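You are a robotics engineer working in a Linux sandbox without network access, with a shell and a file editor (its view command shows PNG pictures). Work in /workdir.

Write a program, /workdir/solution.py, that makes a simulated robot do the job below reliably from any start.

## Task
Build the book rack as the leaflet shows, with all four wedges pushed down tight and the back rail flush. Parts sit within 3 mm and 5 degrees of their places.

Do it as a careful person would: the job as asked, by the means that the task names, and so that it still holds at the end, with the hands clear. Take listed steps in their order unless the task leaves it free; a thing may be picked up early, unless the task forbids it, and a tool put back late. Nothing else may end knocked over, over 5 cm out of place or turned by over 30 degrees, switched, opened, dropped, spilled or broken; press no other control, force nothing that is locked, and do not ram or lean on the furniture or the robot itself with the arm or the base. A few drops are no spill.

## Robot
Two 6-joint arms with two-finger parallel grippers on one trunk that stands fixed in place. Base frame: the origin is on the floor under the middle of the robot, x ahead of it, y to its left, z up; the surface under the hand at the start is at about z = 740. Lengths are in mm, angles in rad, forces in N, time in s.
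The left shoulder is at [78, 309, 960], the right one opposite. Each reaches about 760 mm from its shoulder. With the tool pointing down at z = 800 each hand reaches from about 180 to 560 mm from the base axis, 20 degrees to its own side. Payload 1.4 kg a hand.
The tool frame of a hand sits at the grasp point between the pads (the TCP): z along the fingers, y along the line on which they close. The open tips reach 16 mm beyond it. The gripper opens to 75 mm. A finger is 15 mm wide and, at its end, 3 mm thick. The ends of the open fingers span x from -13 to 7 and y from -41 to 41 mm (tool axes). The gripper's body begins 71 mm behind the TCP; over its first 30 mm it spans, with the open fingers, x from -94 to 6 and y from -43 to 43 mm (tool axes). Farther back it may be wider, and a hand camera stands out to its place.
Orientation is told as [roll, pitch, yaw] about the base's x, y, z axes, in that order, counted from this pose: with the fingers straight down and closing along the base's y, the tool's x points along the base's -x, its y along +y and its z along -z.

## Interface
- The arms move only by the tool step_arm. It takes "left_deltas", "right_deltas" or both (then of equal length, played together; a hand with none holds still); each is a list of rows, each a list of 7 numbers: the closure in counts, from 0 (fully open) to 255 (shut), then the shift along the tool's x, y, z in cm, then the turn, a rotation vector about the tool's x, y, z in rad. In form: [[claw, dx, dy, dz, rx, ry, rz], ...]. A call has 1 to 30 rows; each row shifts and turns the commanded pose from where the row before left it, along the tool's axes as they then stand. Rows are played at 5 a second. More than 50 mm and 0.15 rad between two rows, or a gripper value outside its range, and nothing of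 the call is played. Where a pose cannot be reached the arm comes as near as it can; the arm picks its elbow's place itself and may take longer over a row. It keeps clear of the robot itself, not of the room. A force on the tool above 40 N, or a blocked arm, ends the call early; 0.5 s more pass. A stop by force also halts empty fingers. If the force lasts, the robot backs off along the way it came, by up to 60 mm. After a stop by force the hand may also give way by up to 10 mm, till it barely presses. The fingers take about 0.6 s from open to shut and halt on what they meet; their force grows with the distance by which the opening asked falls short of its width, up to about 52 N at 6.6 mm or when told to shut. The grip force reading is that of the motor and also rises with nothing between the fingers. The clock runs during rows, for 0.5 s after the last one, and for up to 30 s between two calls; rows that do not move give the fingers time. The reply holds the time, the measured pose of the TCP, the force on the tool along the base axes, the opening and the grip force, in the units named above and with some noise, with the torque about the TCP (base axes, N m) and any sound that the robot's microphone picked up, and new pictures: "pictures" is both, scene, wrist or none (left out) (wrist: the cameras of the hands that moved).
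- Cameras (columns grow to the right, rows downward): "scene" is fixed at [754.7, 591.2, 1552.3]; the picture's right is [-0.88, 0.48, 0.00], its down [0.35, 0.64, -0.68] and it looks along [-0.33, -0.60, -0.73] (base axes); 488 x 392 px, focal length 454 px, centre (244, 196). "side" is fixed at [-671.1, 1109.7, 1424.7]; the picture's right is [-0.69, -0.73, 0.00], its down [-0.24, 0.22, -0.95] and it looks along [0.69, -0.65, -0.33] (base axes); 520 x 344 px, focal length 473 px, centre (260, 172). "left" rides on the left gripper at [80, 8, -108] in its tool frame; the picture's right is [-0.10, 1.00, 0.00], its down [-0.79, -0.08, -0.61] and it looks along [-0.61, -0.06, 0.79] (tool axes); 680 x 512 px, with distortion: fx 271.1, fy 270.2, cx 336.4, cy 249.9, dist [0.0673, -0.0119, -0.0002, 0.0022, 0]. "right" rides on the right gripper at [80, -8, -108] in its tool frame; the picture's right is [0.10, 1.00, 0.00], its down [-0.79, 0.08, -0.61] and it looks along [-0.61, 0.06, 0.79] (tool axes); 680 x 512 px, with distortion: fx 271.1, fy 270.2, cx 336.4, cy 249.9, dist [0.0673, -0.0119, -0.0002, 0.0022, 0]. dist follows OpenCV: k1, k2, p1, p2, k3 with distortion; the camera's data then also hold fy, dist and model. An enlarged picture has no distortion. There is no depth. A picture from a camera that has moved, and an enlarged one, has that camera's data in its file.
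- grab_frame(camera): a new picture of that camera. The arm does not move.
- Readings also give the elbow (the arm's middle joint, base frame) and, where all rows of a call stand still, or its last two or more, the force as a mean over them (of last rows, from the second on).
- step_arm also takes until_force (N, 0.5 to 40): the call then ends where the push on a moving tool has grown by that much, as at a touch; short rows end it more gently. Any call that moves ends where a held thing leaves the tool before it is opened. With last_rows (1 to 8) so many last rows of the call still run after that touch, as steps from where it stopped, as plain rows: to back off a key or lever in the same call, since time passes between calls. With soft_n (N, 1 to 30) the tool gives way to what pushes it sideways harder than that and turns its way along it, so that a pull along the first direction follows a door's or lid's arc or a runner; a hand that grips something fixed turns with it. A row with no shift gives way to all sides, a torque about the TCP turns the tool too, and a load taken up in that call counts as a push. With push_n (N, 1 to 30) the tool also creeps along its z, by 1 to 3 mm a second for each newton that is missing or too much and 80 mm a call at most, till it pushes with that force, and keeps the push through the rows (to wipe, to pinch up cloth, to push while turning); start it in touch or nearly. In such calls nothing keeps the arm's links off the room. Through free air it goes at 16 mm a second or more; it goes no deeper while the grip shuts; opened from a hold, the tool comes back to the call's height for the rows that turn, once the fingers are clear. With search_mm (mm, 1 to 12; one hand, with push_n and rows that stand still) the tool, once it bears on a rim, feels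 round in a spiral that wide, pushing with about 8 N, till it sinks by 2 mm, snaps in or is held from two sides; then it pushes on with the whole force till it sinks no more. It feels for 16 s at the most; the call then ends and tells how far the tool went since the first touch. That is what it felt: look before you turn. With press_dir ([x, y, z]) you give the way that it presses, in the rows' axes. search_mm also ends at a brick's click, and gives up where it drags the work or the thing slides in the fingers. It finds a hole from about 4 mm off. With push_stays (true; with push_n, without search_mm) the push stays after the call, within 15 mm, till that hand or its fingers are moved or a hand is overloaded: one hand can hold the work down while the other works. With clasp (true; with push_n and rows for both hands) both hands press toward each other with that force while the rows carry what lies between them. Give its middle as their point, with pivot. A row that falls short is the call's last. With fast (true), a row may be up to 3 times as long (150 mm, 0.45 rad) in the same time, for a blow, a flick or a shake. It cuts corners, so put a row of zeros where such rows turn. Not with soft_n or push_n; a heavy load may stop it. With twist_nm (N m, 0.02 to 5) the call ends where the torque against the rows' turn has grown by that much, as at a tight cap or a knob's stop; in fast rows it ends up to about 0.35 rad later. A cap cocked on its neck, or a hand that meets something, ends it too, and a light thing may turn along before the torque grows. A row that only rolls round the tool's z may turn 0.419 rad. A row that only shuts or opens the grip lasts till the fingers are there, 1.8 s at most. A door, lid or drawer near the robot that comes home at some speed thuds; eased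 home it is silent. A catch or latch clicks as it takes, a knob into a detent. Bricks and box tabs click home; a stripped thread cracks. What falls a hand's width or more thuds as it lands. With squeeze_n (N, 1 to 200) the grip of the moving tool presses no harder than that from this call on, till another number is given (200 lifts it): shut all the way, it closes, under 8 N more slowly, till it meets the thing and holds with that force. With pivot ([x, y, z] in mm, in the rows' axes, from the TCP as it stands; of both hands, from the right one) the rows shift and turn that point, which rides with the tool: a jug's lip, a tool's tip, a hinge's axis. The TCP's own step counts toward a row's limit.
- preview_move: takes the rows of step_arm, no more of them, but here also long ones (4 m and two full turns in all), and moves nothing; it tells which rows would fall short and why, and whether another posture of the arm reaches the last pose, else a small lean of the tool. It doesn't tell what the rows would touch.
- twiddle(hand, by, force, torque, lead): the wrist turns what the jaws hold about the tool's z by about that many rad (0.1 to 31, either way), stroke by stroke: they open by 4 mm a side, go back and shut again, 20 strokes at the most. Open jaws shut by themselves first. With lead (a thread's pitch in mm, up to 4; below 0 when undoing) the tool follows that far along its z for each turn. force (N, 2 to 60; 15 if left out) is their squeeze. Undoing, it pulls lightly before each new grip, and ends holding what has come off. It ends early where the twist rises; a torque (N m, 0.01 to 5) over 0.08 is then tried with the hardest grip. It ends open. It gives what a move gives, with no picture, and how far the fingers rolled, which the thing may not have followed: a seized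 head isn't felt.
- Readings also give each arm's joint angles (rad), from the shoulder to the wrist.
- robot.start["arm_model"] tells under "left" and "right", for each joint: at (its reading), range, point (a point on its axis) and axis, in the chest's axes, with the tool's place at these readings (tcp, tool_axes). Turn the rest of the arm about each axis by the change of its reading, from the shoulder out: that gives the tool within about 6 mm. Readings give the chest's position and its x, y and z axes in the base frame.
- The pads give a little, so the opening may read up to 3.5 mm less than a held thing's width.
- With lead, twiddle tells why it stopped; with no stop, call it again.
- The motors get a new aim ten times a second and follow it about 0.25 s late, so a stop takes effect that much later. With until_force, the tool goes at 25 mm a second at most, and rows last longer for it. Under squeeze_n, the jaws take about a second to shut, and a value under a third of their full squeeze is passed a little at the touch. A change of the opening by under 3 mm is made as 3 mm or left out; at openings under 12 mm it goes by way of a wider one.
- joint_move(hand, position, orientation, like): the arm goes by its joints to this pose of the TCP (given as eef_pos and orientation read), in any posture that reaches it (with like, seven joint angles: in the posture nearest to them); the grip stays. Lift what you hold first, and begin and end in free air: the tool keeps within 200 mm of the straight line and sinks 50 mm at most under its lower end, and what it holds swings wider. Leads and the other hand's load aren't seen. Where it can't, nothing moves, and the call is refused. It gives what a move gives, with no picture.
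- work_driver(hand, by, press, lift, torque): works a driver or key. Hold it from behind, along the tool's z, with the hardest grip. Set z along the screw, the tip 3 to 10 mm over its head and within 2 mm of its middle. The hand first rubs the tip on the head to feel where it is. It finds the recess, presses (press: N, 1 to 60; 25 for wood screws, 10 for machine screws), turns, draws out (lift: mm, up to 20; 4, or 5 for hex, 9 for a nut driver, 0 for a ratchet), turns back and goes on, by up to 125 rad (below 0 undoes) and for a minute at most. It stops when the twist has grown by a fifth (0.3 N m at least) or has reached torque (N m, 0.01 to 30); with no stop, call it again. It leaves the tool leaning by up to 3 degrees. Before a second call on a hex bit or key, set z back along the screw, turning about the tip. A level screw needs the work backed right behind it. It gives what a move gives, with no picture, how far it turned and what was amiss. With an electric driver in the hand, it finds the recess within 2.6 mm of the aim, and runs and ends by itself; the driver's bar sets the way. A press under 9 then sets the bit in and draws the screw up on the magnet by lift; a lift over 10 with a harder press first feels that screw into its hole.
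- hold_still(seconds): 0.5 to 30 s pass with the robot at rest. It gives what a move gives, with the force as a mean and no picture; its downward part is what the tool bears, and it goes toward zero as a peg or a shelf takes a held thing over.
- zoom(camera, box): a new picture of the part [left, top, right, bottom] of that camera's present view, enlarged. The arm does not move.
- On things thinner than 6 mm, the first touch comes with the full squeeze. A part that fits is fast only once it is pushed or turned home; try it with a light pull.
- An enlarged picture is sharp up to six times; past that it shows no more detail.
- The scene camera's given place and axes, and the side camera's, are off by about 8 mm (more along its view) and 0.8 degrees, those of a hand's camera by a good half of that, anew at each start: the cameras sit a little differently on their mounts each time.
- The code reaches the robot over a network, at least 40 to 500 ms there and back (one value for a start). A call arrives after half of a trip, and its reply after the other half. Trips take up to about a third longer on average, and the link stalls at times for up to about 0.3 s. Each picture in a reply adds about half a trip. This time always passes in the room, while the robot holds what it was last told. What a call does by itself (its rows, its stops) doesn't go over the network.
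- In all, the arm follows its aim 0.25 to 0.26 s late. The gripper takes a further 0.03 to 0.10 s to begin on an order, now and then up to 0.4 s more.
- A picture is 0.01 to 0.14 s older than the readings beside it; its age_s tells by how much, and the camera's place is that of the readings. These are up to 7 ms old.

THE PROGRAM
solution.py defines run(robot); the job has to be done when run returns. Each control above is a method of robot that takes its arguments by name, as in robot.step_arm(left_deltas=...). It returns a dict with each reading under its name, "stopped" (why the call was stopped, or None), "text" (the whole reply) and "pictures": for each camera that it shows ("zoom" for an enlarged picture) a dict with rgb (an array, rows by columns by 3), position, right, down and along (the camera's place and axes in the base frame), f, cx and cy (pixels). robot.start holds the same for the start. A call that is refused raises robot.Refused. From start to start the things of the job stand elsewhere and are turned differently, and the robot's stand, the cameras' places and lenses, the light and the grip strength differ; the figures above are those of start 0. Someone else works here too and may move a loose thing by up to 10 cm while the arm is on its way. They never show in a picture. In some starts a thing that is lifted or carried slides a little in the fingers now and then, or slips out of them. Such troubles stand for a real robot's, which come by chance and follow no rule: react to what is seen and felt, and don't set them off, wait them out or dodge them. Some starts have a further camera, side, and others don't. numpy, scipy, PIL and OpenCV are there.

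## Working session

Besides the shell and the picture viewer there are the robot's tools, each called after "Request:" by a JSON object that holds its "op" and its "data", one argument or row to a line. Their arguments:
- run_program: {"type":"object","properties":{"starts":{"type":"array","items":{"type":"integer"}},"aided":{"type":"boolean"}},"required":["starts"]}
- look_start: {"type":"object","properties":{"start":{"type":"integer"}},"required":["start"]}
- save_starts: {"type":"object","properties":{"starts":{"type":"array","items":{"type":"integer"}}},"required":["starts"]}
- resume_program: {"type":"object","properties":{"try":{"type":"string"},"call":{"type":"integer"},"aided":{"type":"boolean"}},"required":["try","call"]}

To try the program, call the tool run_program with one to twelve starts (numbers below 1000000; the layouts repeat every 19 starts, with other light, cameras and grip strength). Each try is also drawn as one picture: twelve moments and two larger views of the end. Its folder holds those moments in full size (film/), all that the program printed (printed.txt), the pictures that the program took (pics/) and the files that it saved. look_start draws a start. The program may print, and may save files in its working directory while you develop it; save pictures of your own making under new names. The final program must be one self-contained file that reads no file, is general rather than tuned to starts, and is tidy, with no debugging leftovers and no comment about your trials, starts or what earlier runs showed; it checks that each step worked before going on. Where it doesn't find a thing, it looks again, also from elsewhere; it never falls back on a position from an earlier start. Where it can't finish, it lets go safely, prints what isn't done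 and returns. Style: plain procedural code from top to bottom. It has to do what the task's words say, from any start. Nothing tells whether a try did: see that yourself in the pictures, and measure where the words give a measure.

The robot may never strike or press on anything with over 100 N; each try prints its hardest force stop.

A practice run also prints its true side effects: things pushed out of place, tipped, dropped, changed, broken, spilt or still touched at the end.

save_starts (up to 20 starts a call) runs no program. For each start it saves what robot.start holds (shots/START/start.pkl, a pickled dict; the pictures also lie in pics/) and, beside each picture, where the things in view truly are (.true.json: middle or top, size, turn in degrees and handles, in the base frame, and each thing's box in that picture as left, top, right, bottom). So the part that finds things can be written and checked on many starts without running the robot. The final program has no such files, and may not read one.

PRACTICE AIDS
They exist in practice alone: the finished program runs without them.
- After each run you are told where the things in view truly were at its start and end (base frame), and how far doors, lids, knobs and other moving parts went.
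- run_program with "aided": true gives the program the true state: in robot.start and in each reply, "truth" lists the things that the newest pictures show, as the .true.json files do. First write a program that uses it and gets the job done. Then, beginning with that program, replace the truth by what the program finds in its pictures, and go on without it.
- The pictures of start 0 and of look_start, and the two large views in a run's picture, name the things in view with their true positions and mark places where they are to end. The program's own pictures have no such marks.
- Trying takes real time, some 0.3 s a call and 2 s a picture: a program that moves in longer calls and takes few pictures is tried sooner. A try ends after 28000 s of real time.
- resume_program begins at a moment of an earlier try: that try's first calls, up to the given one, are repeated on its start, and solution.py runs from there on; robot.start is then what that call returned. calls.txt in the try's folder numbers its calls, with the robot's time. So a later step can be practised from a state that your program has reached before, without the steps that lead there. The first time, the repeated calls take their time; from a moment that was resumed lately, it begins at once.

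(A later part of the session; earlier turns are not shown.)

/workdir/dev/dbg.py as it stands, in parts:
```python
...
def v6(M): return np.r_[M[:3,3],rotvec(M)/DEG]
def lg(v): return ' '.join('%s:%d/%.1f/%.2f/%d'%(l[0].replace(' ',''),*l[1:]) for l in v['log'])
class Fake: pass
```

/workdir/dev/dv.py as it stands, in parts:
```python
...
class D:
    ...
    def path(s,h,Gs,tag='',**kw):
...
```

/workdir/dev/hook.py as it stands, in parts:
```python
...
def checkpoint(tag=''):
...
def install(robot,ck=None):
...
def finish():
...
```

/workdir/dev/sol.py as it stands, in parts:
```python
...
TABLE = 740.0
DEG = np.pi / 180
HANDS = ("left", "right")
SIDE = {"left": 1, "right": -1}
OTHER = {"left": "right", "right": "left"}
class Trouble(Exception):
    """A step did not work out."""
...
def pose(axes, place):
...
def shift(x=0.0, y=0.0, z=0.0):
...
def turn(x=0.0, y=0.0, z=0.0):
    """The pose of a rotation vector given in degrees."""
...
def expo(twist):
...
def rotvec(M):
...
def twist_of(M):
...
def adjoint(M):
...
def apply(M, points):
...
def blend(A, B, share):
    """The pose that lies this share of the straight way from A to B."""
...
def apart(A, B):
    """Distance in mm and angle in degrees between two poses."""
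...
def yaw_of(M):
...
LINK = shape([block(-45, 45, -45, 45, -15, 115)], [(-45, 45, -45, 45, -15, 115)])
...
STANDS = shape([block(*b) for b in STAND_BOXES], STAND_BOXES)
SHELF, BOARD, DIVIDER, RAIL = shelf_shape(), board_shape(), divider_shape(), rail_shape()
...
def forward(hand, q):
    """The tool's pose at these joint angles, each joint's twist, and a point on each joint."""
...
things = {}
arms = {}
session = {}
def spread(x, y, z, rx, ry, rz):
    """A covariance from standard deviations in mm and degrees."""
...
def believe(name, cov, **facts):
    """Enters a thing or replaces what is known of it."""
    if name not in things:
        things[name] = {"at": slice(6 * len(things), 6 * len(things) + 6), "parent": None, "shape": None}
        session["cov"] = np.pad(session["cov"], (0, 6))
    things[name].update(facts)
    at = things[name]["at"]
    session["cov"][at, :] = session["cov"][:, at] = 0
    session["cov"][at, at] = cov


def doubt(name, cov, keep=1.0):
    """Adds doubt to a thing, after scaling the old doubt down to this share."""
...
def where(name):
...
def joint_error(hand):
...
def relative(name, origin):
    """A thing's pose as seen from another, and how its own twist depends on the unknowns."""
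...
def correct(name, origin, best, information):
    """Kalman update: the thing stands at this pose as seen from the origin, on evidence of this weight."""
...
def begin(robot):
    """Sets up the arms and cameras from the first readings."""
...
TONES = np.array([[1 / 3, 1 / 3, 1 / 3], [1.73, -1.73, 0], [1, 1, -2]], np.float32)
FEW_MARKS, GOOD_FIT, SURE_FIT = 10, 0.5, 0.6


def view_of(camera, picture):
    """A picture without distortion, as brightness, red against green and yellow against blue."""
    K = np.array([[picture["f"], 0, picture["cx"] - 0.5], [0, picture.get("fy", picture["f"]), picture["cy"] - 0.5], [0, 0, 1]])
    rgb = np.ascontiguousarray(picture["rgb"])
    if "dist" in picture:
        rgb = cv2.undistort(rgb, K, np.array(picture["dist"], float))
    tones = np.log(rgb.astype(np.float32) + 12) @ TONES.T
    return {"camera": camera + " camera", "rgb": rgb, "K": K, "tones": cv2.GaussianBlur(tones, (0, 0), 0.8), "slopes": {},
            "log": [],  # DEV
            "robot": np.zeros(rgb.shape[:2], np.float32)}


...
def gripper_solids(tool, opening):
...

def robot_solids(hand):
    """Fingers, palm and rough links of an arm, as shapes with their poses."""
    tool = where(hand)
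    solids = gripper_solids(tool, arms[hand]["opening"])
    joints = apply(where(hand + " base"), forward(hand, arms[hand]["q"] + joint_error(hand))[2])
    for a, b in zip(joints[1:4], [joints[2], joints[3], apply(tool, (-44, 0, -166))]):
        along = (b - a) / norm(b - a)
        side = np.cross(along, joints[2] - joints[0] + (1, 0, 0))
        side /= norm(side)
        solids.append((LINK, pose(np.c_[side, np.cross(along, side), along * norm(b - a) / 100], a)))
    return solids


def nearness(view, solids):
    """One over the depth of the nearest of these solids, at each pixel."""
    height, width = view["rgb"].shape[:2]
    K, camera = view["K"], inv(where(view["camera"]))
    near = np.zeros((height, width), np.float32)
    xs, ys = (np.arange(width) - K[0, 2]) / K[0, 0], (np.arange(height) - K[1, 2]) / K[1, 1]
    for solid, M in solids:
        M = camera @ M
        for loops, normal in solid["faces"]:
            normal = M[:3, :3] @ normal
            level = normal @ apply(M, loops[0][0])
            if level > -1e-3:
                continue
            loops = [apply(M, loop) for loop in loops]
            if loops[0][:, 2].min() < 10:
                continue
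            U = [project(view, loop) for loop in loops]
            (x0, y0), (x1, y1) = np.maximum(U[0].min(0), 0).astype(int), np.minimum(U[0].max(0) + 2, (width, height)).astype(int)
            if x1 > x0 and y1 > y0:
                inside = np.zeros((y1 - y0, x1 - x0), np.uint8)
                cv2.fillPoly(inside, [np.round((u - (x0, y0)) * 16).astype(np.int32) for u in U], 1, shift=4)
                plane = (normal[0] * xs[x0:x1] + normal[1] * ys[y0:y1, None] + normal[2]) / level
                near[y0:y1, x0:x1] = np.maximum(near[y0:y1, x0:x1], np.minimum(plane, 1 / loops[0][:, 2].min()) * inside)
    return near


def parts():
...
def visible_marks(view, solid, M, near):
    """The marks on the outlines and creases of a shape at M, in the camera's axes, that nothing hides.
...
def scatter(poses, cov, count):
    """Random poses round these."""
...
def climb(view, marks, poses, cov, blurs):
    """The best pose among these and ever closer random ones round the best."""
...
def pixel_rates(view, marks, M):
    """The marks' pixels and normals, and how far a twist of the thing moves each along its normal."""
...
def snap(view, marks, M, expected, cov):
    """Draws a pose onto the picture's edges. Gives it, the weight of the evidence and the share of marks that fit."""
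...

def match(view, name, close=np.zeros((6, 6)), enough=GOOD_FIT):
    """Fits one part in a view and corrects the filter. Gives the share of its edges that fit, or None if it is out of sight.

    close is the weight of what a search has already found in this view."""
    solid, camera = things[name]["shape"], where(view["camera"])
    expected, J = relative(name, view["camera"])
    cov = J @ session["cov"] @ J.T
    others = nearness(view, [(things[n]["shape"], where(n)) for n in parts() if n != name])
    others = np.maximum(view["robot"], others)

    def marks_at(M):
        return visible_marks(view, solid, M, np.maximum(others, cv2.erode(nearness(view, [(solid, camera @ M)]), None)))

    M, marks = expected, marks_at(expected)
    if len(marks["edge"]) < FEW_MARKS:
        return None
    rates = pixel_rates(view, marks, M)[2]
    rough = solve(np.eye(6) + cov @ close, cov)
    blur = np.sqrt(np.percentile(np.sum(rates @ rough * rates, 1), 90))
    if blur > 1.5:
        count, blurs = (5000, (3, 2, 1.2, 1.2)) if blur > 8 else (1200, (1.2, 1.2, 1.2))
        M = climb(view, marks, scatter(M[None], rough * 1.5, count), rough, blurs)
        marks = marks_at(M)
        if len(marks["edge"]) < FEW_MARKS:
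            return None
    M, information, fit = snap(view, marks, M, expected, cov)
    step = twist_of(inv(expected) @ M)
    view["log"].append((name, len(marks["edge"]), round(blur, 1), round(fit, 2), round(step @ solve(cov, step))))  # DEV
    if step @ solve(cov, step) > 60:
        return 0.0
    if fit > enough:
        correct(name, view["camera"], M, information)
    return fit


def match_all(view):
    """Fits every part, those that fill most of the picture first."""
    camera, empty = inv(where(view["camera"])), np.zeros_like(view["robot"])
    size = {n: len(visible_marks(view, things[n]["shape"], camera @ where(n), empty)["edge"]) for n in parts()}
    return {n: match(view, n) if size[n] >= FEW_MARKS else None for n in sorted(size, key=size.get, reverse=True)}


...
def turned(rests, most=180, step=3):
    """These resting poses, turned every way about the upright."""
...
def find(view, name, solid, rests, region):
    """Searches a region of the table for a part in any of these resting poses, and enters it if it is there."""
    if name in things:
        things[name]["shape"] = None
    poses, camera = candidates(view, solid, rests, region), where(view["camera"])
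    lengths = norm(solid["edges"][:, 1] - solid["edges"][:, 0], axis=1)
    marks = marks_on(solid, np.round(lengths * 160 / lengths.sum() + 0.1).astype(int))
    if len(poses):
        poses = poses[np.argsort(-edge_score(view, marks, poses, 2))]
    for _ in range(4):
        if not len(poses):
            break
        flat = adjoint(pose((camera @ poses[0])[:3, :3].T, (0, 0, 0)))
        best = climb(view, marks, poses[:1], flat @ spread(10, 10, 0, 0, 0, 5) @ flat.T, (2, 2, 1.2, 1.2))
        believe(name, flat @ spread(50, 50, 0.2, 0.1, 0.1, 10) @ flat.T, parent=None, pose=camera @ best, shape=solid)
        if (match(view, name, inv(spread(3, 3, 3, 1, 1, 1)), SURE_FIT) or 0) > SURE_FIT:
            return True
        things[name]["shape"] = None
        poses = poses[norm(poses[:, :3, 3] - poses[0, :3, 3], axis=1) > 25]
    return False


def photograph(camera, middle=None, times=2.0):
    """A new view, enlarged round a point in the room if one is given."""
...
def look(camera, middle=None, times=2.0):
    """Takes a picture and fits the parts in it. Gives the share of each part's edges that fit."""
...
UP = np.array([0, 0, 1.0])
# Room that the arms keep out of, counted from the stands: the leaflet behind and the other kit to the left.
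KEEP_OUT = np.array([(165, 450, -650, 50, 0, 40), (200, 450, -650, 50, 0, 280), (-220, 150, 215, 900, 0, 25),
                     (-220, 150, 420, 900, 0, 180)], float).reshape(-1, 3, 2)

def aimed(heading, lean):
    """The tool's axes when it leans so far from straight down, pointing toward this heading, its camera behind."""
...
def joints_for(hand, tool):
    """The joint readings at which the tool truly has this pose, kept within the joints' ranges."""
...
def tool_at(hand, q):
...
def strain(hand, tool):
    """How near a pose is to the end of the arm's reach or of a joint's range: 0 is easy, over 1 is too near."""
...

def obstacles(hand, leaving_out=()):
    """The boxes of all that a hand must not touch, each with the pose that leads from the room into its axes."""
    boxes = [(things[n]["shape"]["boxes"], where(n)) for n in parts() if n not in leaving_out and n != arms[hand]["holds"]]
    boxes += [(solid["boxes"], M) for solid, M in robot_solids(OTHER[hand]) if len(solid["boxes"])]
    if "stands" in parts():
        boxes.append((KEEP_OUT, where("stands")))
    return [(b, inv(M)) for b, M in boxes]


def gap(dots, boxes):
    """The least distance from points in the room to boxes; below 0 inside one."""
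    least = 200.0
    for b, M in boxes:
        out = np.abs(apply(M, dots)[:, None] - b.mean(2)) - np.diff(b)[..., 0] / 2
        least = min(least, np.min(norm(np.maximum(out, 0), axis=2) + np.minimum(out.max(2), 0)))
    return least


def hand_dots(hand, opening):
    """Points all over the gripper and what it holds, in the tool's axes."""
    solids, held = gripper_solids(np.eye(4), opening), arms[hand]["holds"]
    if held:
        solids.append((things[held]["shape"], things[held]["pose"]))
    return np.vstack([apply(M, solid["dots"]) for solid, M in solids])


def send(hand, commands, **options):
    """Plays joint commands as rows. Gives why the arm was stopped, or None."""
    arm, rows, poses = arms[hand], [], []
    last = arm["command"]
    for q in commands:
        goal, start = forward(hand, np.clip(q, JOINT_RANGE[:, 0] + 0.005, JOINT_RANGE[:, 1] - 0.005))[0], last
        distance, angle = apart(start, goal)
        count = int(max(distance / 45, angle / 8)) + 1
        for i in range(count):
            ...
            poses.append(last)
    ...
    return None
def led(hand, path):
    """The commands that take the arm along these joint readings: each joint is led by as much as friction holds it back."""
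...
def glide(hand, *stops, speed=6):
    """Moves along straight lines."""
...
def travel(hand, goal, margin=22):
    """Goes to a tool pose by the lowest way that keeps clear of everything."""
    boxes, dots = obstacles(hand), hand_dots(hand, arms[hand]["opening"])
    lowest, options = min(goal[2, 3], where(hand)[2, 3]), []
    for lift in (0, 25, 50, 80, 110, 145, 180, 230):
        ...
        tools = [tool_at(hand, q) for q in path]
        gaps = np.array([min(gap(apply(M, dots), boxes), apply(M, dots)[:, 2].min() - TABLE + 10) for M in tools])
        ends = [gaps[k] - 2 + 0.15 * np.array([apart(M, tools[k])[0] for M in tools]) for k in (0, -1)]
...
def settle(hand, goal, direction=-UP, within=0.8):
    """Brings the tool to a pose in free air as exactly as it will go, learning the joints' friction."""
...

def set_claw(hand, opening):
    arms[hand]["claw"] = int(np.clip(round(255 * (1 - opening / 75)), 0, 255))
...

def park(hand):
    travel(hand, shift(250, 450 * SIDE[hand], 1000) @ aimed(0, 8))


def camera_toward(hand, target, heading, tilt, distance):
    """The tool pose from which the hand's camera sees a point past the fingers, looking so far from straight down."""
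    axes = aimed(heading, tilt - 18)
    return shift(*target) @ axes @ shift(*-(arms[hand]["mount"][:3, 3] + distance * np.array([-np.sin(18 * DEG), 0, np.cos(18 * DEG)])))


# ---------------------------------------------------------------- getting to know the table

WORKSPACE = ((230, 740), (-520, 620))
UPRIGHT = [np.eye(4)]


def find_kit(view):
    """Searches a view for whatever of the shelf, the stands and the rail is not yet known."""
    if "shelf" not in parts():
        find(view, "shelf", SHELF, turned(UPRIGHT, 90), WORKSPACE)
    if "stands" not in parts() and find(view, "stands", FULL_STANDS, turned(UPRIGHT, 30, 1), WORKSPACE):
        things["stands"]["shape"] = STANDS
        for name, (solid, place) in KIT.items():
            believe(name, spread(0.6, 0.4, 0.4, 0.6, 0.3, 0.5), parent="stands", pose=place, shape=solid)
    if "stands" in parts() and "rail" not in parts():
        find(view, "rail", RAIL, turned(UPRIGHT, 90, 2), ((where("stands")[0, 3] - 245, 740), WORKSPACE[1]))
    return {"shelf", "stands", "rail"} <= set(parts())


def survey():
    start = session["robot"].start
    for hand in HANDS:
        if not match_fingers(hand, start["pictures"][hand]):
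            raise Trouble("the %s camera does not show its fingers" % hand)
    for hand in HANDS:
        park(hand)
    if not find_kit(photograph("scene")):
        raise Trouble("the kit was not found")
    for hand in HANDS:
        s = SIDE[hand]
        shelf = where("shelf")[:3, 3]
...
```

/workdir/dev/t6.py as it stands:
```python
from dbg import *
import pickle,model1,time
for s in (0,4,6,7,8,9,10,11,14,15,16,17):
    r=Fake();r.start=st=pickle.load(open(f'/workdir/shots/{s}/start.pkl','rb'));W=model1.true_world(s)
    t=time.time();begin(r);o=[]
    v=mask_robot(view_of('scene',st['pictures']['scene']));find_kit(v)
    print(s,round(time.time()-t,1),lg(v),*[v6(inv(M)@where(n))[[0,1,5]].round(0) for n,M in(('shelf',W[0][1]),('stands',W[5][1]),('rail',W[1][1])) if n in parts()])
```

View /workdir/pics/m.png

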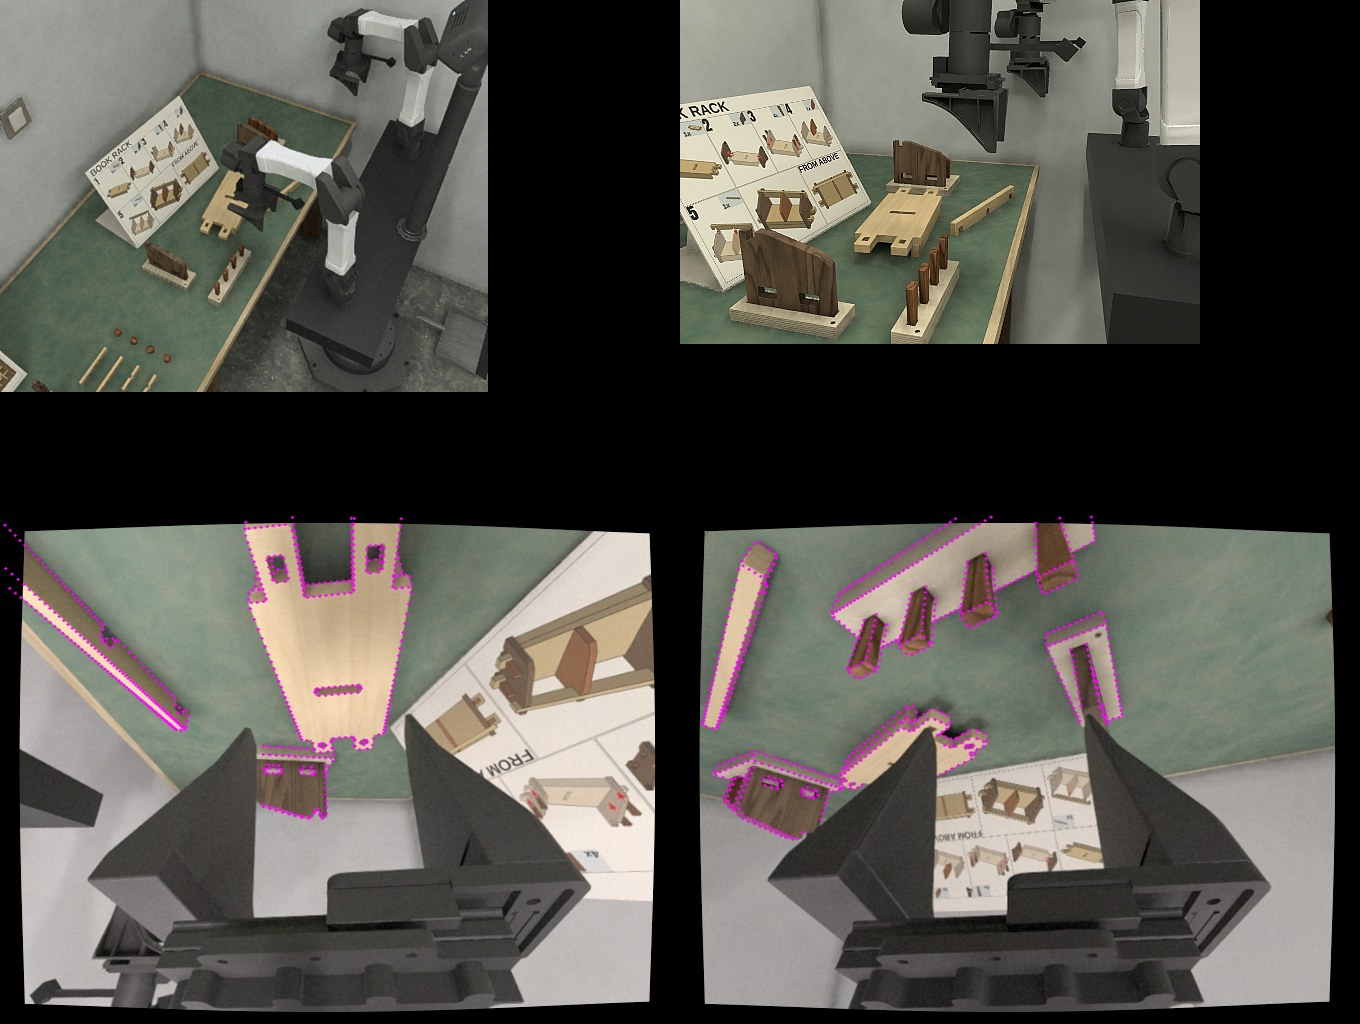

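```bash
cd /workdir/src; python3 - <<'E'
s=open('d_vision.py').read()
s=s.replace('''        rgb = cv2.undistort(rgb, K, np.array(picture["dist"], float))
''','''        lens, K = K, K @ np.diag([1.09, 1.09, 1])
        rgb = cv2.undistort(rgb, lens, np.array(picture["dist"], float), None, K)
''')
i=s.index("def robot_solids(");j=s.index("def nearness")
s=s[:i]+'''def link_solids(hand, q):
    """Rough boxes round the upper arm, the forearm and the wrist."""
    base = where(hand + " base")
    tool, twists, joints = forward(hand, q + joint_error(hand))
    joints, side = apply(base, [*joints[1:4], apply(tool, (-44, 0, -166))]), base[:3, :3] @ twists[3:, 1]
    return [(LINK, pose(np.c_[np.cross(side, b - a) / norm(b - a) * deep, side * wide, (b - a) / 100], a))
            for a, b, deep, wide in zip(joints, joints[1:], (1, 1, 1.4), (1, 1, 1.4))]


def robot_solids(hand):
    return gripper_solids(where(hand), arms[hand]["opening"]) + link_solids(hand, arms[hand]["q"])


'''+s[j:]
i=s.index("def match(");j=s.index("def match_all")
s=s[:i]+'''def match(view, name, close=np.zeros((6, 6)), enough=GOOD_FIT):
    """Fits one part in a view and corrects the filter. Gives the share of its edges that fit, or None if it is out of sight.

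    close is the weight of what a search has already found in this view. A part may have been moved by its play."""
    solid, play, camera = things[name]["shape"], things[name]["play"], where(view["camera"])
    expected, J = relative(name, view["camera"])
    cov = J @ session["cov"] @ J.T
    others = np.maximum(view["robot"], nearness(view, [(things[n]["shape"], where(n)) for n in parts() if n != name]))

    def marks_at(M):
        return visible_marks(view, solid, M, np.maximum(others, cv2.erode(nearness(view, [(solid, camera @ M)]), None)))

    marks = marks_at(expected)
    if len(marks["edge"]) < FEW_MARKS:
        return None
    rates, rough = pixel_rates(view, marks, expected)[2], solve(np.eye(6) + (cov + play) @ close, cov + play)
    blur = np.sqrt(np.percentile(np.sum(rates @ rough * rates, 1), 90))
    M, information, fit = snap(view, marks, expected, expected, cov + play)
    if blur > 1.5:
        count, blurs = (5000, (3, 2, 1.2, 1.2)) if blur > 8 else (1200, (1.2, 1.2, 1.2))
        guess = climb(view, marks, scatter(expected[None], rough * 1.5, count), rough, blurs)
        others_marks = marks_at(guess)
        if len(others_marks["edge"]) >= max(FEW_MARKS, len(marks["edge"]) / 2):
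            second = snap(view, others_marks, guess, expected, cov + play)
            if second[2] > fit + 0.03:
                M, information, fit = second
    step = twist_of(inv(expected) @ M)
    evidence = information @ step + solve(cov + play, step)
    tight = solve(np.eye(6) + cov @ information, cov @ evidence)
    surprise = evidence @ (step - tight)
    view["log"].append((name, len(marks["edge"]), round(blur, 1), round(fit, 2), round(surprise), round(step @ solve(cov + play, step))))  # DEV
    if step @ solve(cov + play, step) > 60:
        return 0.0
    if fit > enough and surprise > 15:
        doubt(name, play)
        correct(name, view["camera"], M, information)
    elif fit > enough:
        correct(name, view["camera"], M @ expo(tight - step), information)
    return fit


'''+s[j:]
s=s.replace("parent=None, pose=camera @ best, shape=solid)","parent=None, pose=camera @ best, shape=solid,\n                play=flat @ ON_TABLE @ flat.T)")
s=s.replace("FEW_MARKS, GOOD_FIT, SURE_FIT = 10, 0.5, 0.6\n","FEW_MARKS, GOOD_FIT, SURE_FIT = 10, 0.5, 0.6\nON_TABLE = spread(3, 3, 0, 0, 0, 1.5)\n")
open('d_vision.py','w').write(s)
s=open('c_filter.py').read()
s=s.replace('''"parent": None, "shape": None}''','''"parent": None, "shape": None,
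                        "play": np.zeros((6, 6))}''')
open('c_filter.py','w').write(s)
s=open('e_motion.py').read()
s=s.replace('''# Room that the arms keep out of, counted from the stands: the leaflet behind and the other kit to the left.
KEEP_OUT = np.array([(165, 450, -650, 50, 0, 40), (200, 450, -650, 50, 0, 280), (-220, 150, 215, 900, 0, 25),
                     (-220, 150, 420, 900, 0, 180)], float).reshape(-1, 3, 2)''','''# Room that the arms keep out of, counted from the stands: the leaflet behind, the other kit to the left, the wall to the right.
KEEP_OUT = np.array([(165, 450, -650, 50, 0, 40), (200, 450, -650, 50, 0, 280), (-220, 150, 215, 900, 0, 25),
                     (-220, 150, 420, 900, 0, 180), (-900, 500, -1200, -860, 0, 900)], float).reshape(-1, 3, 2)''')
i=s.index("def obstacles(");j=s.index("def send(")
s=s[:i]+'''def obstacles(hand, leaving_out=()):
    """The boxes of all that an arm must not touch, each with its pose."""
    boxes = [(things[n]["shape"]["boxes"], where(n)) for n in parts() if n not in leaving_out and n != arms[hand]["holds"]]
    boxes += [(solid["boxes"] * norm(M[:3, :3], axis=0)[:, None], M / np.r_[norm(M[:3, :3], axis=0), 1])
              for solid, M in robot_solids(OTHER[hand]) if len(solid["boxes"])]
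    return boxes + ([(KEEP_OUT, where("stands"))] if "stands" in parts() else [])


def gap(dots, boxes):
    """The least distance from points in the room to boxes; below 0 inside one."""
    least = 200.0
    for b, M in boxes:
        out = np.abs(apply(inv(M), dots)[:, None] - b.mean(2)) - np.diff(b)[..., 0] / 2
        least = min(least, np.min(norm(np.maximum(out, 0), axis=2) + np.minimum(out.max(2), 0)))
    return least


def arm_dots(hand, q, opening):
    """Points all over an arm at these joint readings, and over what it holds."""
    tool, held = tool_at(hand, q), arms[hand]["holds"]
    solids = gripper_solids(tool, opening) + link_solids(hand, q)[1:]
    if held:
        solids.append((things[held]["shape"], tool @ things[held]["pose"]))
    return np.vstack([apply(M, solid["dots"]) for solid, M in solids])


def clearance(hand, q, opening, boxes):
    """How far an arm keeps from boxes; the table counts as 10 mm lower than it is."""
    dots = arm_dots(hand, q, opening)
    return min(gap(dots, boxes), dots[:, 2].min() - TABLE + 10)


'''+s[j:]
s=s.replace("    boxes, dots = obstacles(hand), hand_dots(hand, arms[hand][\"opening\"])\n","    boxes = obstacles(hand)\n")
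s=s.replace("np.array([min(gap(apply(M, dots), boxes), apply(M, dots)[:, 2].min() - TABLE + 10) for M in tools])","np.array([clearance(hand, q, arms[hand][\"opening\"], boxes) for q in path])")
s=s.replace("    travel(hand, shift(250, 450 * SIDE[hand], 1000) @ aimed(0, 8))","    travel(hand, shift(250, 440 if hand == \"left\" else -295, 1000) @ aimed(0, 8))")
s=s.replace('''def set_claw(''','''def relax(hand):
    """Takes the push off: the arm is to stay where it is."""
    arms[hand].update(aim=arms[hand]["q"], way=np.zeros(6))
    send(hand, led(hand, [arms[hand]["q"]]))


def set_claw(''')
open('e_motion.py','w').write(s)
s=open('f_steps.py').read()
s=s.replace('''        things["stands"]["shape"] = STANDS
''','''        things["stands"].update(shape=STANDS, play=np.zeros((6, 6)))
''')
s=s.replace('parent="stands", pose=place, shape=solid)','parent="stands", pose=place, shape=solid, play=IN_PLACE)')
s=s.replace("UPRIGHT = [np.eye(4)]\n","UPRIGHT = [np.eye(4)]\nIN_PLACE = spread(0.6, 0.6, 1, 1, 0.5, 0.5)\n")
s=s.replace('''        park(hand)


''','''        park(hand)


# ---------------------------------------------------------------- taking and letting go

IN_HAND = spread(2.5, 0.2, 2.5, 0.7, 3, 0.7)


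def relocate(name, hand):
    """Finds a loose part anew round its last place: in the hand's picture, else in the fixed cameras'."""
    solid, (x, y) = things[name]["shape"], where(name)[:2, 3]
    for camera in [hand] + [c for c in session["lenses"] if c not in HANDS]:
        view = photograph(camera)
        things[name]["shape"] = None
        match_all(view)
        if find(view, name, solid, turned(UPRIGHT, 90, 2), ((x - 130, x + 130), (y - 130, y + 130))):
            return
    raise Trouble("the %s was not found" % name)


def choose_grip(name, grips, opening, hands=HANDS, later=()):
    """The hand and the grip that reach a part most easily, both where it is and at its later poses."""
    options, here = [], where(name)
    for hand in hands:
        for grip, cost in grips:
            worst = max(strain(hand, M @ grip) for M in (here, *later))
            if worst < 1:
                options.append((worst + cost, hand, grip))
    boxes = {hand: obstacles(hand, [name]) for hand in hands}
    ranked = []
    for cost, hand, grip in sorted(options, key=lambda option: option[0])[:25]:
        room = min(clearance(hand, joints_for(hand, shift(z=z) @ here @ grip), opening, boxes[hand]) for z in (0, 30))
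        if room > 3:
            ranked.append((cost + max(0, 14 - room) / 10, hand, grip))
    if not ranked:
        raise Trouble("no hand can reach the " + name)
    session["dev"]("grip", name, *min(ranked, key=lambda option: option[0])[:2])  # DEV
    return min(ranked, key=lambda option: option[0])[1:]


def take(name, grips, width, hands=HANDS, later=()):
    """Grips a part where it stands, looking at it from close by first. Gives the hand."""
    for _ in range(5):
        hand, grip = choose_grip(name, grips, width + 24, hands, later)
        before = where(name)
        set_claw(hand, width + 24)
        travel(hand, shift(z=45) @ before @ grip)
        if things[name]["parent"] is None:
            relocate(name, hand)
        elif (look(hand)[name] or 0) < GOOD_FIT:
            raise Trouble("the %s is not in its place" % name)
        if name in ("shelf", "rail") and apart(where(name), before)[1] > 90:
            things[name]["pose"] = things[name]["pose"] @ turn(z=180)
        distance, angle = apart(where(name), before)
        if distance > 12 or angle > 6:
            continue
        settle(hand, shift(z=24) @ where(name) @ grip, within=1.5)
        if (look(hand)[name] or 0) < GOOD_FIT:
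            continue
        glide(hand, shift(z=14) @ where(name) @ grip, where(name) @ grip, speed=4)
        session["dev"]("grasp error", v6(inv(where(name) @ grip) @ where(hand)))  # DEV
        set_claw(hand, 0)
        session["dev"]("closed", arms[hand]["opening"], v6(inv(where(name) @ grip) @ where(hand)))  # DEV
        if width - 5 < arms[hand]["opening"] < width + 2:
            relax(hand)
            seize(hand, name, grip)
            return hand
        set_claw(hand, width + 24)
        glide(hand, shift(z=45) @ where(hand))
    raise Trouble("the %s could not be gripped" % name)


def seize(hand, name, grip):
    """Notes a part as held. The pads have turned it square to them and drawn it to their middle."""
    off = twist_of(inv(grip) @ inv(where(name)) @ where(hand))
    grip = grip @ expo(off * (1, 0, 1, 0, 1, 0))
    A = adjoint(grip)
    believe(name, A @ spread(1, 0.3, 1, 0.7, 1, 0.7) @ A.T, parent=hand, pose=inv(grip), play=A @ IN_HAND @ A.T)
    arms[hand]["holds"] = name


def grip_for(hand, M):
    """The tool pose that puts the held part at this pose."""
    return M @ inv(things[arms[hand]["holds"]]["pose"])


def release(hand, parent, place, cov, play):
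    """Opens the hand and lifts it away. The part is then taken to be at this place on its parent."""
    name = arms[hand]["holds"]
    relax(hand)
    set_claw(hand, arms[hand]["opening"] + 18)
    arms[hand]["holds"] = None
    believe(name, cov, parent=parent, pose=place, play=play)
    glide(hand, shift(z=40) @ where(hand))


def flat_at(M):
    """The pose on the table under this one."""
    return shift(M[0, 3], M[1, 3], TABLE) @ turn(z=yaw_of(M))


# ---------------------------------------------------------------- the steps of the leaflet

def rail_grips(places, rolls=(0,)):
    return [(shift(0, y, 21) @ turn(y=roll) @ aimed(heading, lean), abs(y) / 300 + abs(roll) / 20 + abs(lean - 25) / 100)
            for y in places for heading in (90, -90) for lean in (10, 25, 40) for roll in rolls]


def clear_rail():
    """Stands the rail to the right of the stands, out of the way."""
    spots = [where("stands") @ shift(-100, -735, 0) @ turn(z=yaw) for yaw in (90, -90)]
    grips = rail_grips((0, 40, -40, 80, -80), (0, 12, -12, 24, -24))
    hand = take("rail", grips, 12, ["right"])
    glide(hand, shift(z=30) @ where(hand))
    look(hand)
    spot = min(spots, key=lambda M: strain(hand, grip_for(hand, M)))
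    travel(hand, grip_for(hand, shift(z=25) @ spot))
    look(hand)
    settle(hand, grip_for(hand, shift(z=14) @ spot), within=2)
    glide(hand, grip_for(hand, shift(z=-3) @ spot), speed=3)
    release(hand, None, flat_at(where("rail")), spread(3, 3, 0.2, 0.1, 0.1, 2), ON_TABLE)
    relocate("rail", hand)


def shelf_way(goal):
    """Poses along which the shelf slides to the goal, as clear of the stands as can be."""
    start, boxes = where("shelf"), obstacles("left", ["shelf"])
    square = shift(*start[:3, 3]) @ pose(goal[:3, :3], (0, 0, 0))
    ways = []
    for along in (0.5, 0.75, 1):
        for back in (along, 0.25, 0):
            bend = blend(start, square, along)
            bend[:2, 3] += (goal - start)[:2, 3] * (back, along)
            way = [blend(a, b, share) for a, b in ((start, bend), (bend, goal)) for share in np.arange(1, 7) / 6]
            ways.append((min(20, *[gap(apply(M, SHELF["dots"]), boxes) + 3 * (i < 2) for i, M in enumerate(way)]), -len(ways), way))
    return max(ways, key=lambda option: option[:2])[2]


def place_shelf():
    """Step 1: slides the shelf by a tenon to where both hands can work on it."""
    grips = [(shift(x, 140 * end, 41) @ turn(y=roll) @ aimed(heading * end, lean), abs(roll) / 12 + abs(lean - 25) / 100 + (heading > 0) / 4)
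             for x in (-32, 32) for end in (1, -1) for heading in (-90, 90) for lean in (10, 25, 40) for roll in (0, 12, -12, 24, -24)]
    for _ in range(5):
        goal = min([where("stands") @ shift(-152, -370, 0) @ turn(z=yaw) for yaw in (0, 180)], key=lambda M: apart(M, where("shelf"))[1])
        distance, angle = apart(goal, where("shelf"))
        session["dev"]("shelf off", distance, angle)  # DEV
        if distance < 12 and angle < 4:
            break
        hand = take("shelf", grips, 28, later=shelf_way(goal)[5::6])
        glide(hand, *[grip_for(hand, M) for M in shelf_way(goal)], speed=10)
        session["dev"]("dragged", v6(inv(goal) @ where("shelf")))  # DEV
        release(hand, None, flat_at(where("shelf")), spread(3, 3, 0.2, 0.1, 0.1, 2), ON_TABLE)
        relocate("shelf", hand)
        park(hand)
    else:
        raise Trouble("the shelf is not where it can be worked on")
    if abs(yaw_of(where("shelf"))) > 90:
        things["shelf"]["pose"] = things["shelf"]["pose"] @ turn(z=180)


''') if False else s
open('f_steps.py','w').write(s)
E
cat > g_hands.py <<'E'
# ---------------------------------------------------------------- taking and letting go

IN_HAND = spread(2.5, 0.2, 2.5, 0.7, 3, 0.7)


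def reverse(name):
    """Counts a part that looks the same from both ends as turned round."""
    at, A = things[name]["at"], adjoint(turn(z=180))
    things[name]["pose"] = things[name]["pose"] @ turn(z=180)
    session["cov"][at, :] = A @ session["cov"][at, :]
    session["cov"][:, at] = session["cov"][:, at] @ A.T


def relocate(name, hand):
    """Finds a loose part anew round its last place: in the hand's picture, else in the fixed cameras'."""
    solid, before = things[name]["shape"], where(name)
    x, y = before[:2, 3]
    for camera in [hand] + [c for c in session["lenses"] if c not in HANDS]:
        view = photograph(camera)
        things[name]["shape"] = None
        match_all(view)
        if find(view, name, solid, turned([pose(before[:3, :3], (0, 0, 0))], 90, 2), ((x - 130, x + 130), (y - 130, y + 130))):
            return
    raise Trouble("the %s was not found" % name)


def choose_grip(name, grips, opening, hands=HANDS, later=()):
    """The hand and the grip that reach a part most easily, both where it is and at its later poses."""
    options, here = [], where(name)
    for hand in hands:
        for grip, cost in grips:
            worst = max(strain(hand, M @ grip) for M in (here, *later))
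            if worst < 1:
                options.append((worst + cost, hand, grip))
    boxes = {hand: obstacles(hand, [name]) for hand in hands}
    ranked = []
    for cost, hand, grip in sorted(options, key=lambda option: option[0])[:25]:
        room = min(clearance(hand, joints_for(hand, shift(z=z) @ here @ grip), opening, boxes[hand]) for z in (0, 30))
        if room > 3:
            ranked.append((cost + max(0, 14 - room) / 10, hand, grip))
    if not ranked:
        raise Trouble("no hand can reach the " + name)
    session["dev"]("grip", name, *min(ranked, key=lambda option: option[0])[:2])  # DEV
    return min(ranked, key=lambda option: option[0])[1:]


def take(name, grips, width, hands=HANDS, later=()):
    """Grips a part where it stands, looking at it from close by first. Gives the hand."""
    for _ in range(5):
        hand, grip = choose_grip(name, grips, width + 24, hands, later)
        before = where(name)
        set_claw(hand, width + 24)
        travel(hand, shift(z=45) @ before @ grip)
        if things[name]["parent"] is None:
            relocate(name, hand)
        elif (look(hand)[name] or 0) < GOOD_FIT:
            raise Trouble("the %s is not in its place" % name)
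        distance, angle = apart(where(name), before)
        if distance > 12 or angle > 6:
            continue
        settle(hand, shift(z=24) @ where(name) @ grip, within=1.5)
        if (look(hand)[name] or 0) < GOOD_FIT:
            continue
        glide(hand, shift(z=14) @ where(name) @ grip, where(name) @ grip, speed=4)
        session["dev"]("grasp error", v6(inv(where(name) @ grip) @ where(hand)))  # DEV
        set_claw(hand, 0)
        session["dev"]("closed", arms[hand]["opening"], v6(inv(where(name) @ grip) @ where(hand)))  # DEV
        if width - 5 < arms[hand]["opening"] < width + 2:
            relax(hand)
            seize(hand, name, grip)
            return hand
        set_claw(hand, width + 24)
        glide(hand, shift(z=45) @ where(hand))
    raise Trouble("the %s could not be gripped" % name)


def seize(hand, name, grip):
    """Notes a part as held. The pads have turned it square to them and drawn it to their middle."""
    off = twist_of(inv(grip) @ inv(where(name)) @ where(hand))
    grip = grip @ expo(off * (1, 0, 1, 0, 1, 0))
    A = adjoint(grip)
    believe(name, A @ spread(1, 0.3, 1, 0.7, 1, 0.7) @ A.T, parent=hand, pose=inv(grip), play=A @ IN_HAND @ A.T)
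    arms[hand]["holds"] = name


def grip_for(hand, M):
    """The tool pose that puts the held part at this pose."""
    return M @ inv(things[arms[hand]["holds"]]["pose"])


def release(hand, parent, place, cov, play):
    """Opens the hand and lifts it away. The part is then taken to be at this place on its parent."""
    name = arms[hand]["holds"]
    relax(hand)
    set_claw(hand, arms[hand]["opening"] + 18)
    arms[hand]["holds"] = None
    believe(name, cov, parent=parent, pose=place, play=play)
    glide(hand, shift(z=40) @ where(hand))


def flat_at(M):
    """The pose on the table under this one."""
    return shift(M[0, 3], M[1, 3], TABLE) @ turn(z=yaw_of(M))


E
cat > h_steps.py <<'E'
# ---------------------------------------------------------------- the steps of the leaflet

def rail_grips(places, rolls=(0,)):
    return [(shift(0, y, 21) @ turn(y=roll) @ aimed(heading, lean), abs(y) / 300 + abs(roll) / 20 + abs(lean - 25) / 100)
            for y in places for heading in (90, -90) for lean in (10, 25, 40) for roll in rolls]


def clear_rail():
    """Stands the rail to the right of the stands, out of the way."""
    spots = [where("stands") @ shift(-100, -735, 0) @ turn(z=yaw) for yaw in (90, -90)]
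    grips = rail_grips((0, 40, -40, 80, -80), (0, 12, -12, 24, -24))
    hand = take("rail", grips, 12, ["right"])
    glide(hand, shift(z=30) @ where(hand))
    look(hand)
    spot = min(spots, key=lambda M: strain(hand, grip_for(hand, M)))
    travel(hand, grip_for(hand, shift(z=25) @ spot))
    look(hand)
    settle(hand, grip_for(hand, shift(z=14) @ spot), within=2)
    glide(hand, grip_for(hand, shift(z=-3) @ spot), speed=3)
    release(hand, None, flat_at(where("rail")), spread(3, 3, 0.2, 0.1, 0.1, 2), ON_TABLE)
    relocate("rail", hand)
    park(hand)


def shelf_way(goal):
    """Poses along which the shelf slides to the goal, as clear of the stands as can be."""
    start = where("shelf")
    boxes = [(things[n]["shape"]["boxes"], where(n)) for n in parts() if n != "shelf"]
    square = pose(goal[:3, :3], start[:3, 3])
    ways = []
    for along in (0.5, 0.75, 1):
        for back in (along, 0.25, 0):
            bend = blend(start, square, along)
            bend[:2, 3] += (goal - start)[:2, 3] * (back, along)
            way = [blend(a, b, share) for a, b in ((start, bend), (bend, goal)) for share in np.arange(1, 7) / 6]
            ways.append((min(20, *[gap(apply(M, SHELF["dots"]), boxes) + 3 * (i < 2) for i, M in enumerate(way)]), -len(ways), way))
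    return max(ways, key=lambda option: option[:2])[2]


def place_shelf():
    """Step 1: slides the shelf by a tenon to where both hands can work on it."""
    grips = [(shift(x, 140 * end, 41) @ turn(y=roll) @ aimed(heading * end, lean), abs(roll) / 12 + abs(lean - 25) / 100 + (heading > 0) / 4)
             for x in (-32, 32) for end in (1, -1) for heading in (-90, 90) for lean in (10, 25, 40) for roll in (0, 12, -12, 24, -24)]
    goal = where("stands") @ shift(-152, -370, 0)
    for _ in range(5):
        if apart(goal, where("shelf"))[1] > 90:
            reverse("shelf")
        distance, angle = apart(goal, where("shelf"))
        session["dev"]("shelf off", distance, angle)  # DEV
        if distance < 12 and angle < 4:
            return
        hand = take("shelf", grips, 28, later=shelf_way(goal)[5::6])
        glide(hand, *[grip_for(hand, M) for M in shelf_way(goal)], speed=10)
        session["dev"]("dragged", v6(inv(goal) @ where("shelf")))  # DEV
        release(hand, None, flat_at(where("shelf")), spread(3, 3, 0.2, 0.1, 0.1, 2), ON_TABLE)
        relocate("shelf", hand)
        park(hand)
    raise Trouble("the shelf is not where it can be worked on")


E
cat > ../dev/build.sh <<'E'
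cd /workdir/src && cat [a-z]_*.py > /workdir/dev/sol.py && cat >> /workdir/dev/sol.py <<'F'
def v6(M): return np.r_[M[:3,3],rotvec(M)/DEG]
F
E
sed -i "s|'%s:%d/%.1f/%.2f/%d'|'%s:%d/%.0f/%.2f/%d/%d'|" ../dev/dbg.py
sh ../dev/build.sh; cat > /workdir/solution.py <<'E'
import sys
sys.path.insert(0,'/workdir/dev')
import sol,hook
from sol import *
def run(robot):
    R=hook.install(robot)
    try:
        sol.begin(R);sol.survey();hook.checkpoint('survey')
        sol.clear_rail();hook.checkpoint('rail')
        sol.place_shelf();hook.checkpoint('shelf')
    except Trouble as e: print(e)
    finally: hook.finish()
E
cd ../dev; python3 t6.py | head -3; grep -n "park" ../src/f_steps.py
```

```text
0 3.0 shelf:148/2/0.91/0/1 stands:308/4/0.88/0/1 rail:36/1/1.00/0/0 [-1. -2. -0.] [-1. -1. -0.] [  2.   3. 180.]
4 3.3 shelf:116/2/0.92/0/1 stands:272/4/0.82/0/8 rail:57/2/0.86/0/0 [  4.  -8. 180.] [-2.  8.  0.] [-1.  8.  0.]
6 3.3 shelf:159/2/0.86/0/2 stands:329/4/0.93/0/1 rail:46/1/0.89/0/0 [ -4. -10.  -1.] [-6. -8. -1.] [ 14.  -0. 180.]
27:        park(hand)
40:        park(hand)
```

```bash
cd /workdir; ls; ls src dev; wc -l src/*.py dev/*.py; cat solution.py; cat dev/build.sh
```

```text
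dev
pics
runs
shots
solution.py
src
start0
dev:
__pycache__
b1.pkl
build.sh
bundle.py
cal1.py
cal11.pkl
cal2.py
cal3.py
cal4.py
cal5.py
cal6.py
cal8.pkl
col.py
dbg.py
dv.py
fing.py
fing2.py
geo.py
hook.py
kin.py
kin2.py
lay.py
lay2.py
model0.py
model1.py
mont.py
reach.py
sol.py
t1.py
t2.py
t3.py
t4.py
t5.py
t6.py

src:
a_geo.py
b_arm.py
c_filter.py
d_vision.py
e_motion.py
f_steps.py
g_hands.py
h_steps.py
   192 src/a_geo.py
    44 src/b_arm.py
   126 src/c_filter.py
   329 src/d_vision.py
   195 src/e_motion.py
    42 src/f_steps.py
   105 src/g_hands.py
    60 src/h_steps.py
    78 dev/bundle.py
    36 dev/cal1.py
    32 dev/cal2.py
    28 dev/cal3.py
    29 dev/cal4.py
    20 dev/cal5.py
    24 dev/cal6.py
    11 dev/col.py
    19 dev/dbg.py
    55 dev/dv.py
    53 dev/fing.py
    64 dev/fing2.py
    97 dev/geo.py
    50 dev/hook.py
    40 dev/kin.py
    23 dev/kin2.py
    23 dev/lay.py
    15 dev/lay2.py
    32 dev/model0.py
    37 dev/model1.py
     8 dev/mont.py
    16 dev/reach.py
  1094 dev/sol.py
     7 dev/t1.py
    12 dev/t2.py
    15 dev/t3.py
    13 dev/t4.py
    13 dev/t5.py
     7 dev/t6.py
  3044 total
import sys
sys.path.insert(0,'/workdir/dev')
import sol,hook
from sol import *
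def run(robot):
    R=hook.install(robot)
    try:
        sol.begin(R);sol.survey();hook.checkpoint('survey')
        sol.clear_rail();hook.checkpoint('rail')
        sol.place_shelf();hook.checkpoint('shelf')
    except Trouble as e: print(e)
    finally: hook.finish()
cd /workdir/src && cat [a-z]_*.py > /workdir/dev/sol.py && cat >> /workdir/dev/sol.py <<'F'
def v6(M): return np.r_[M[:3,3],rotvec(M)/DEG]
F
```

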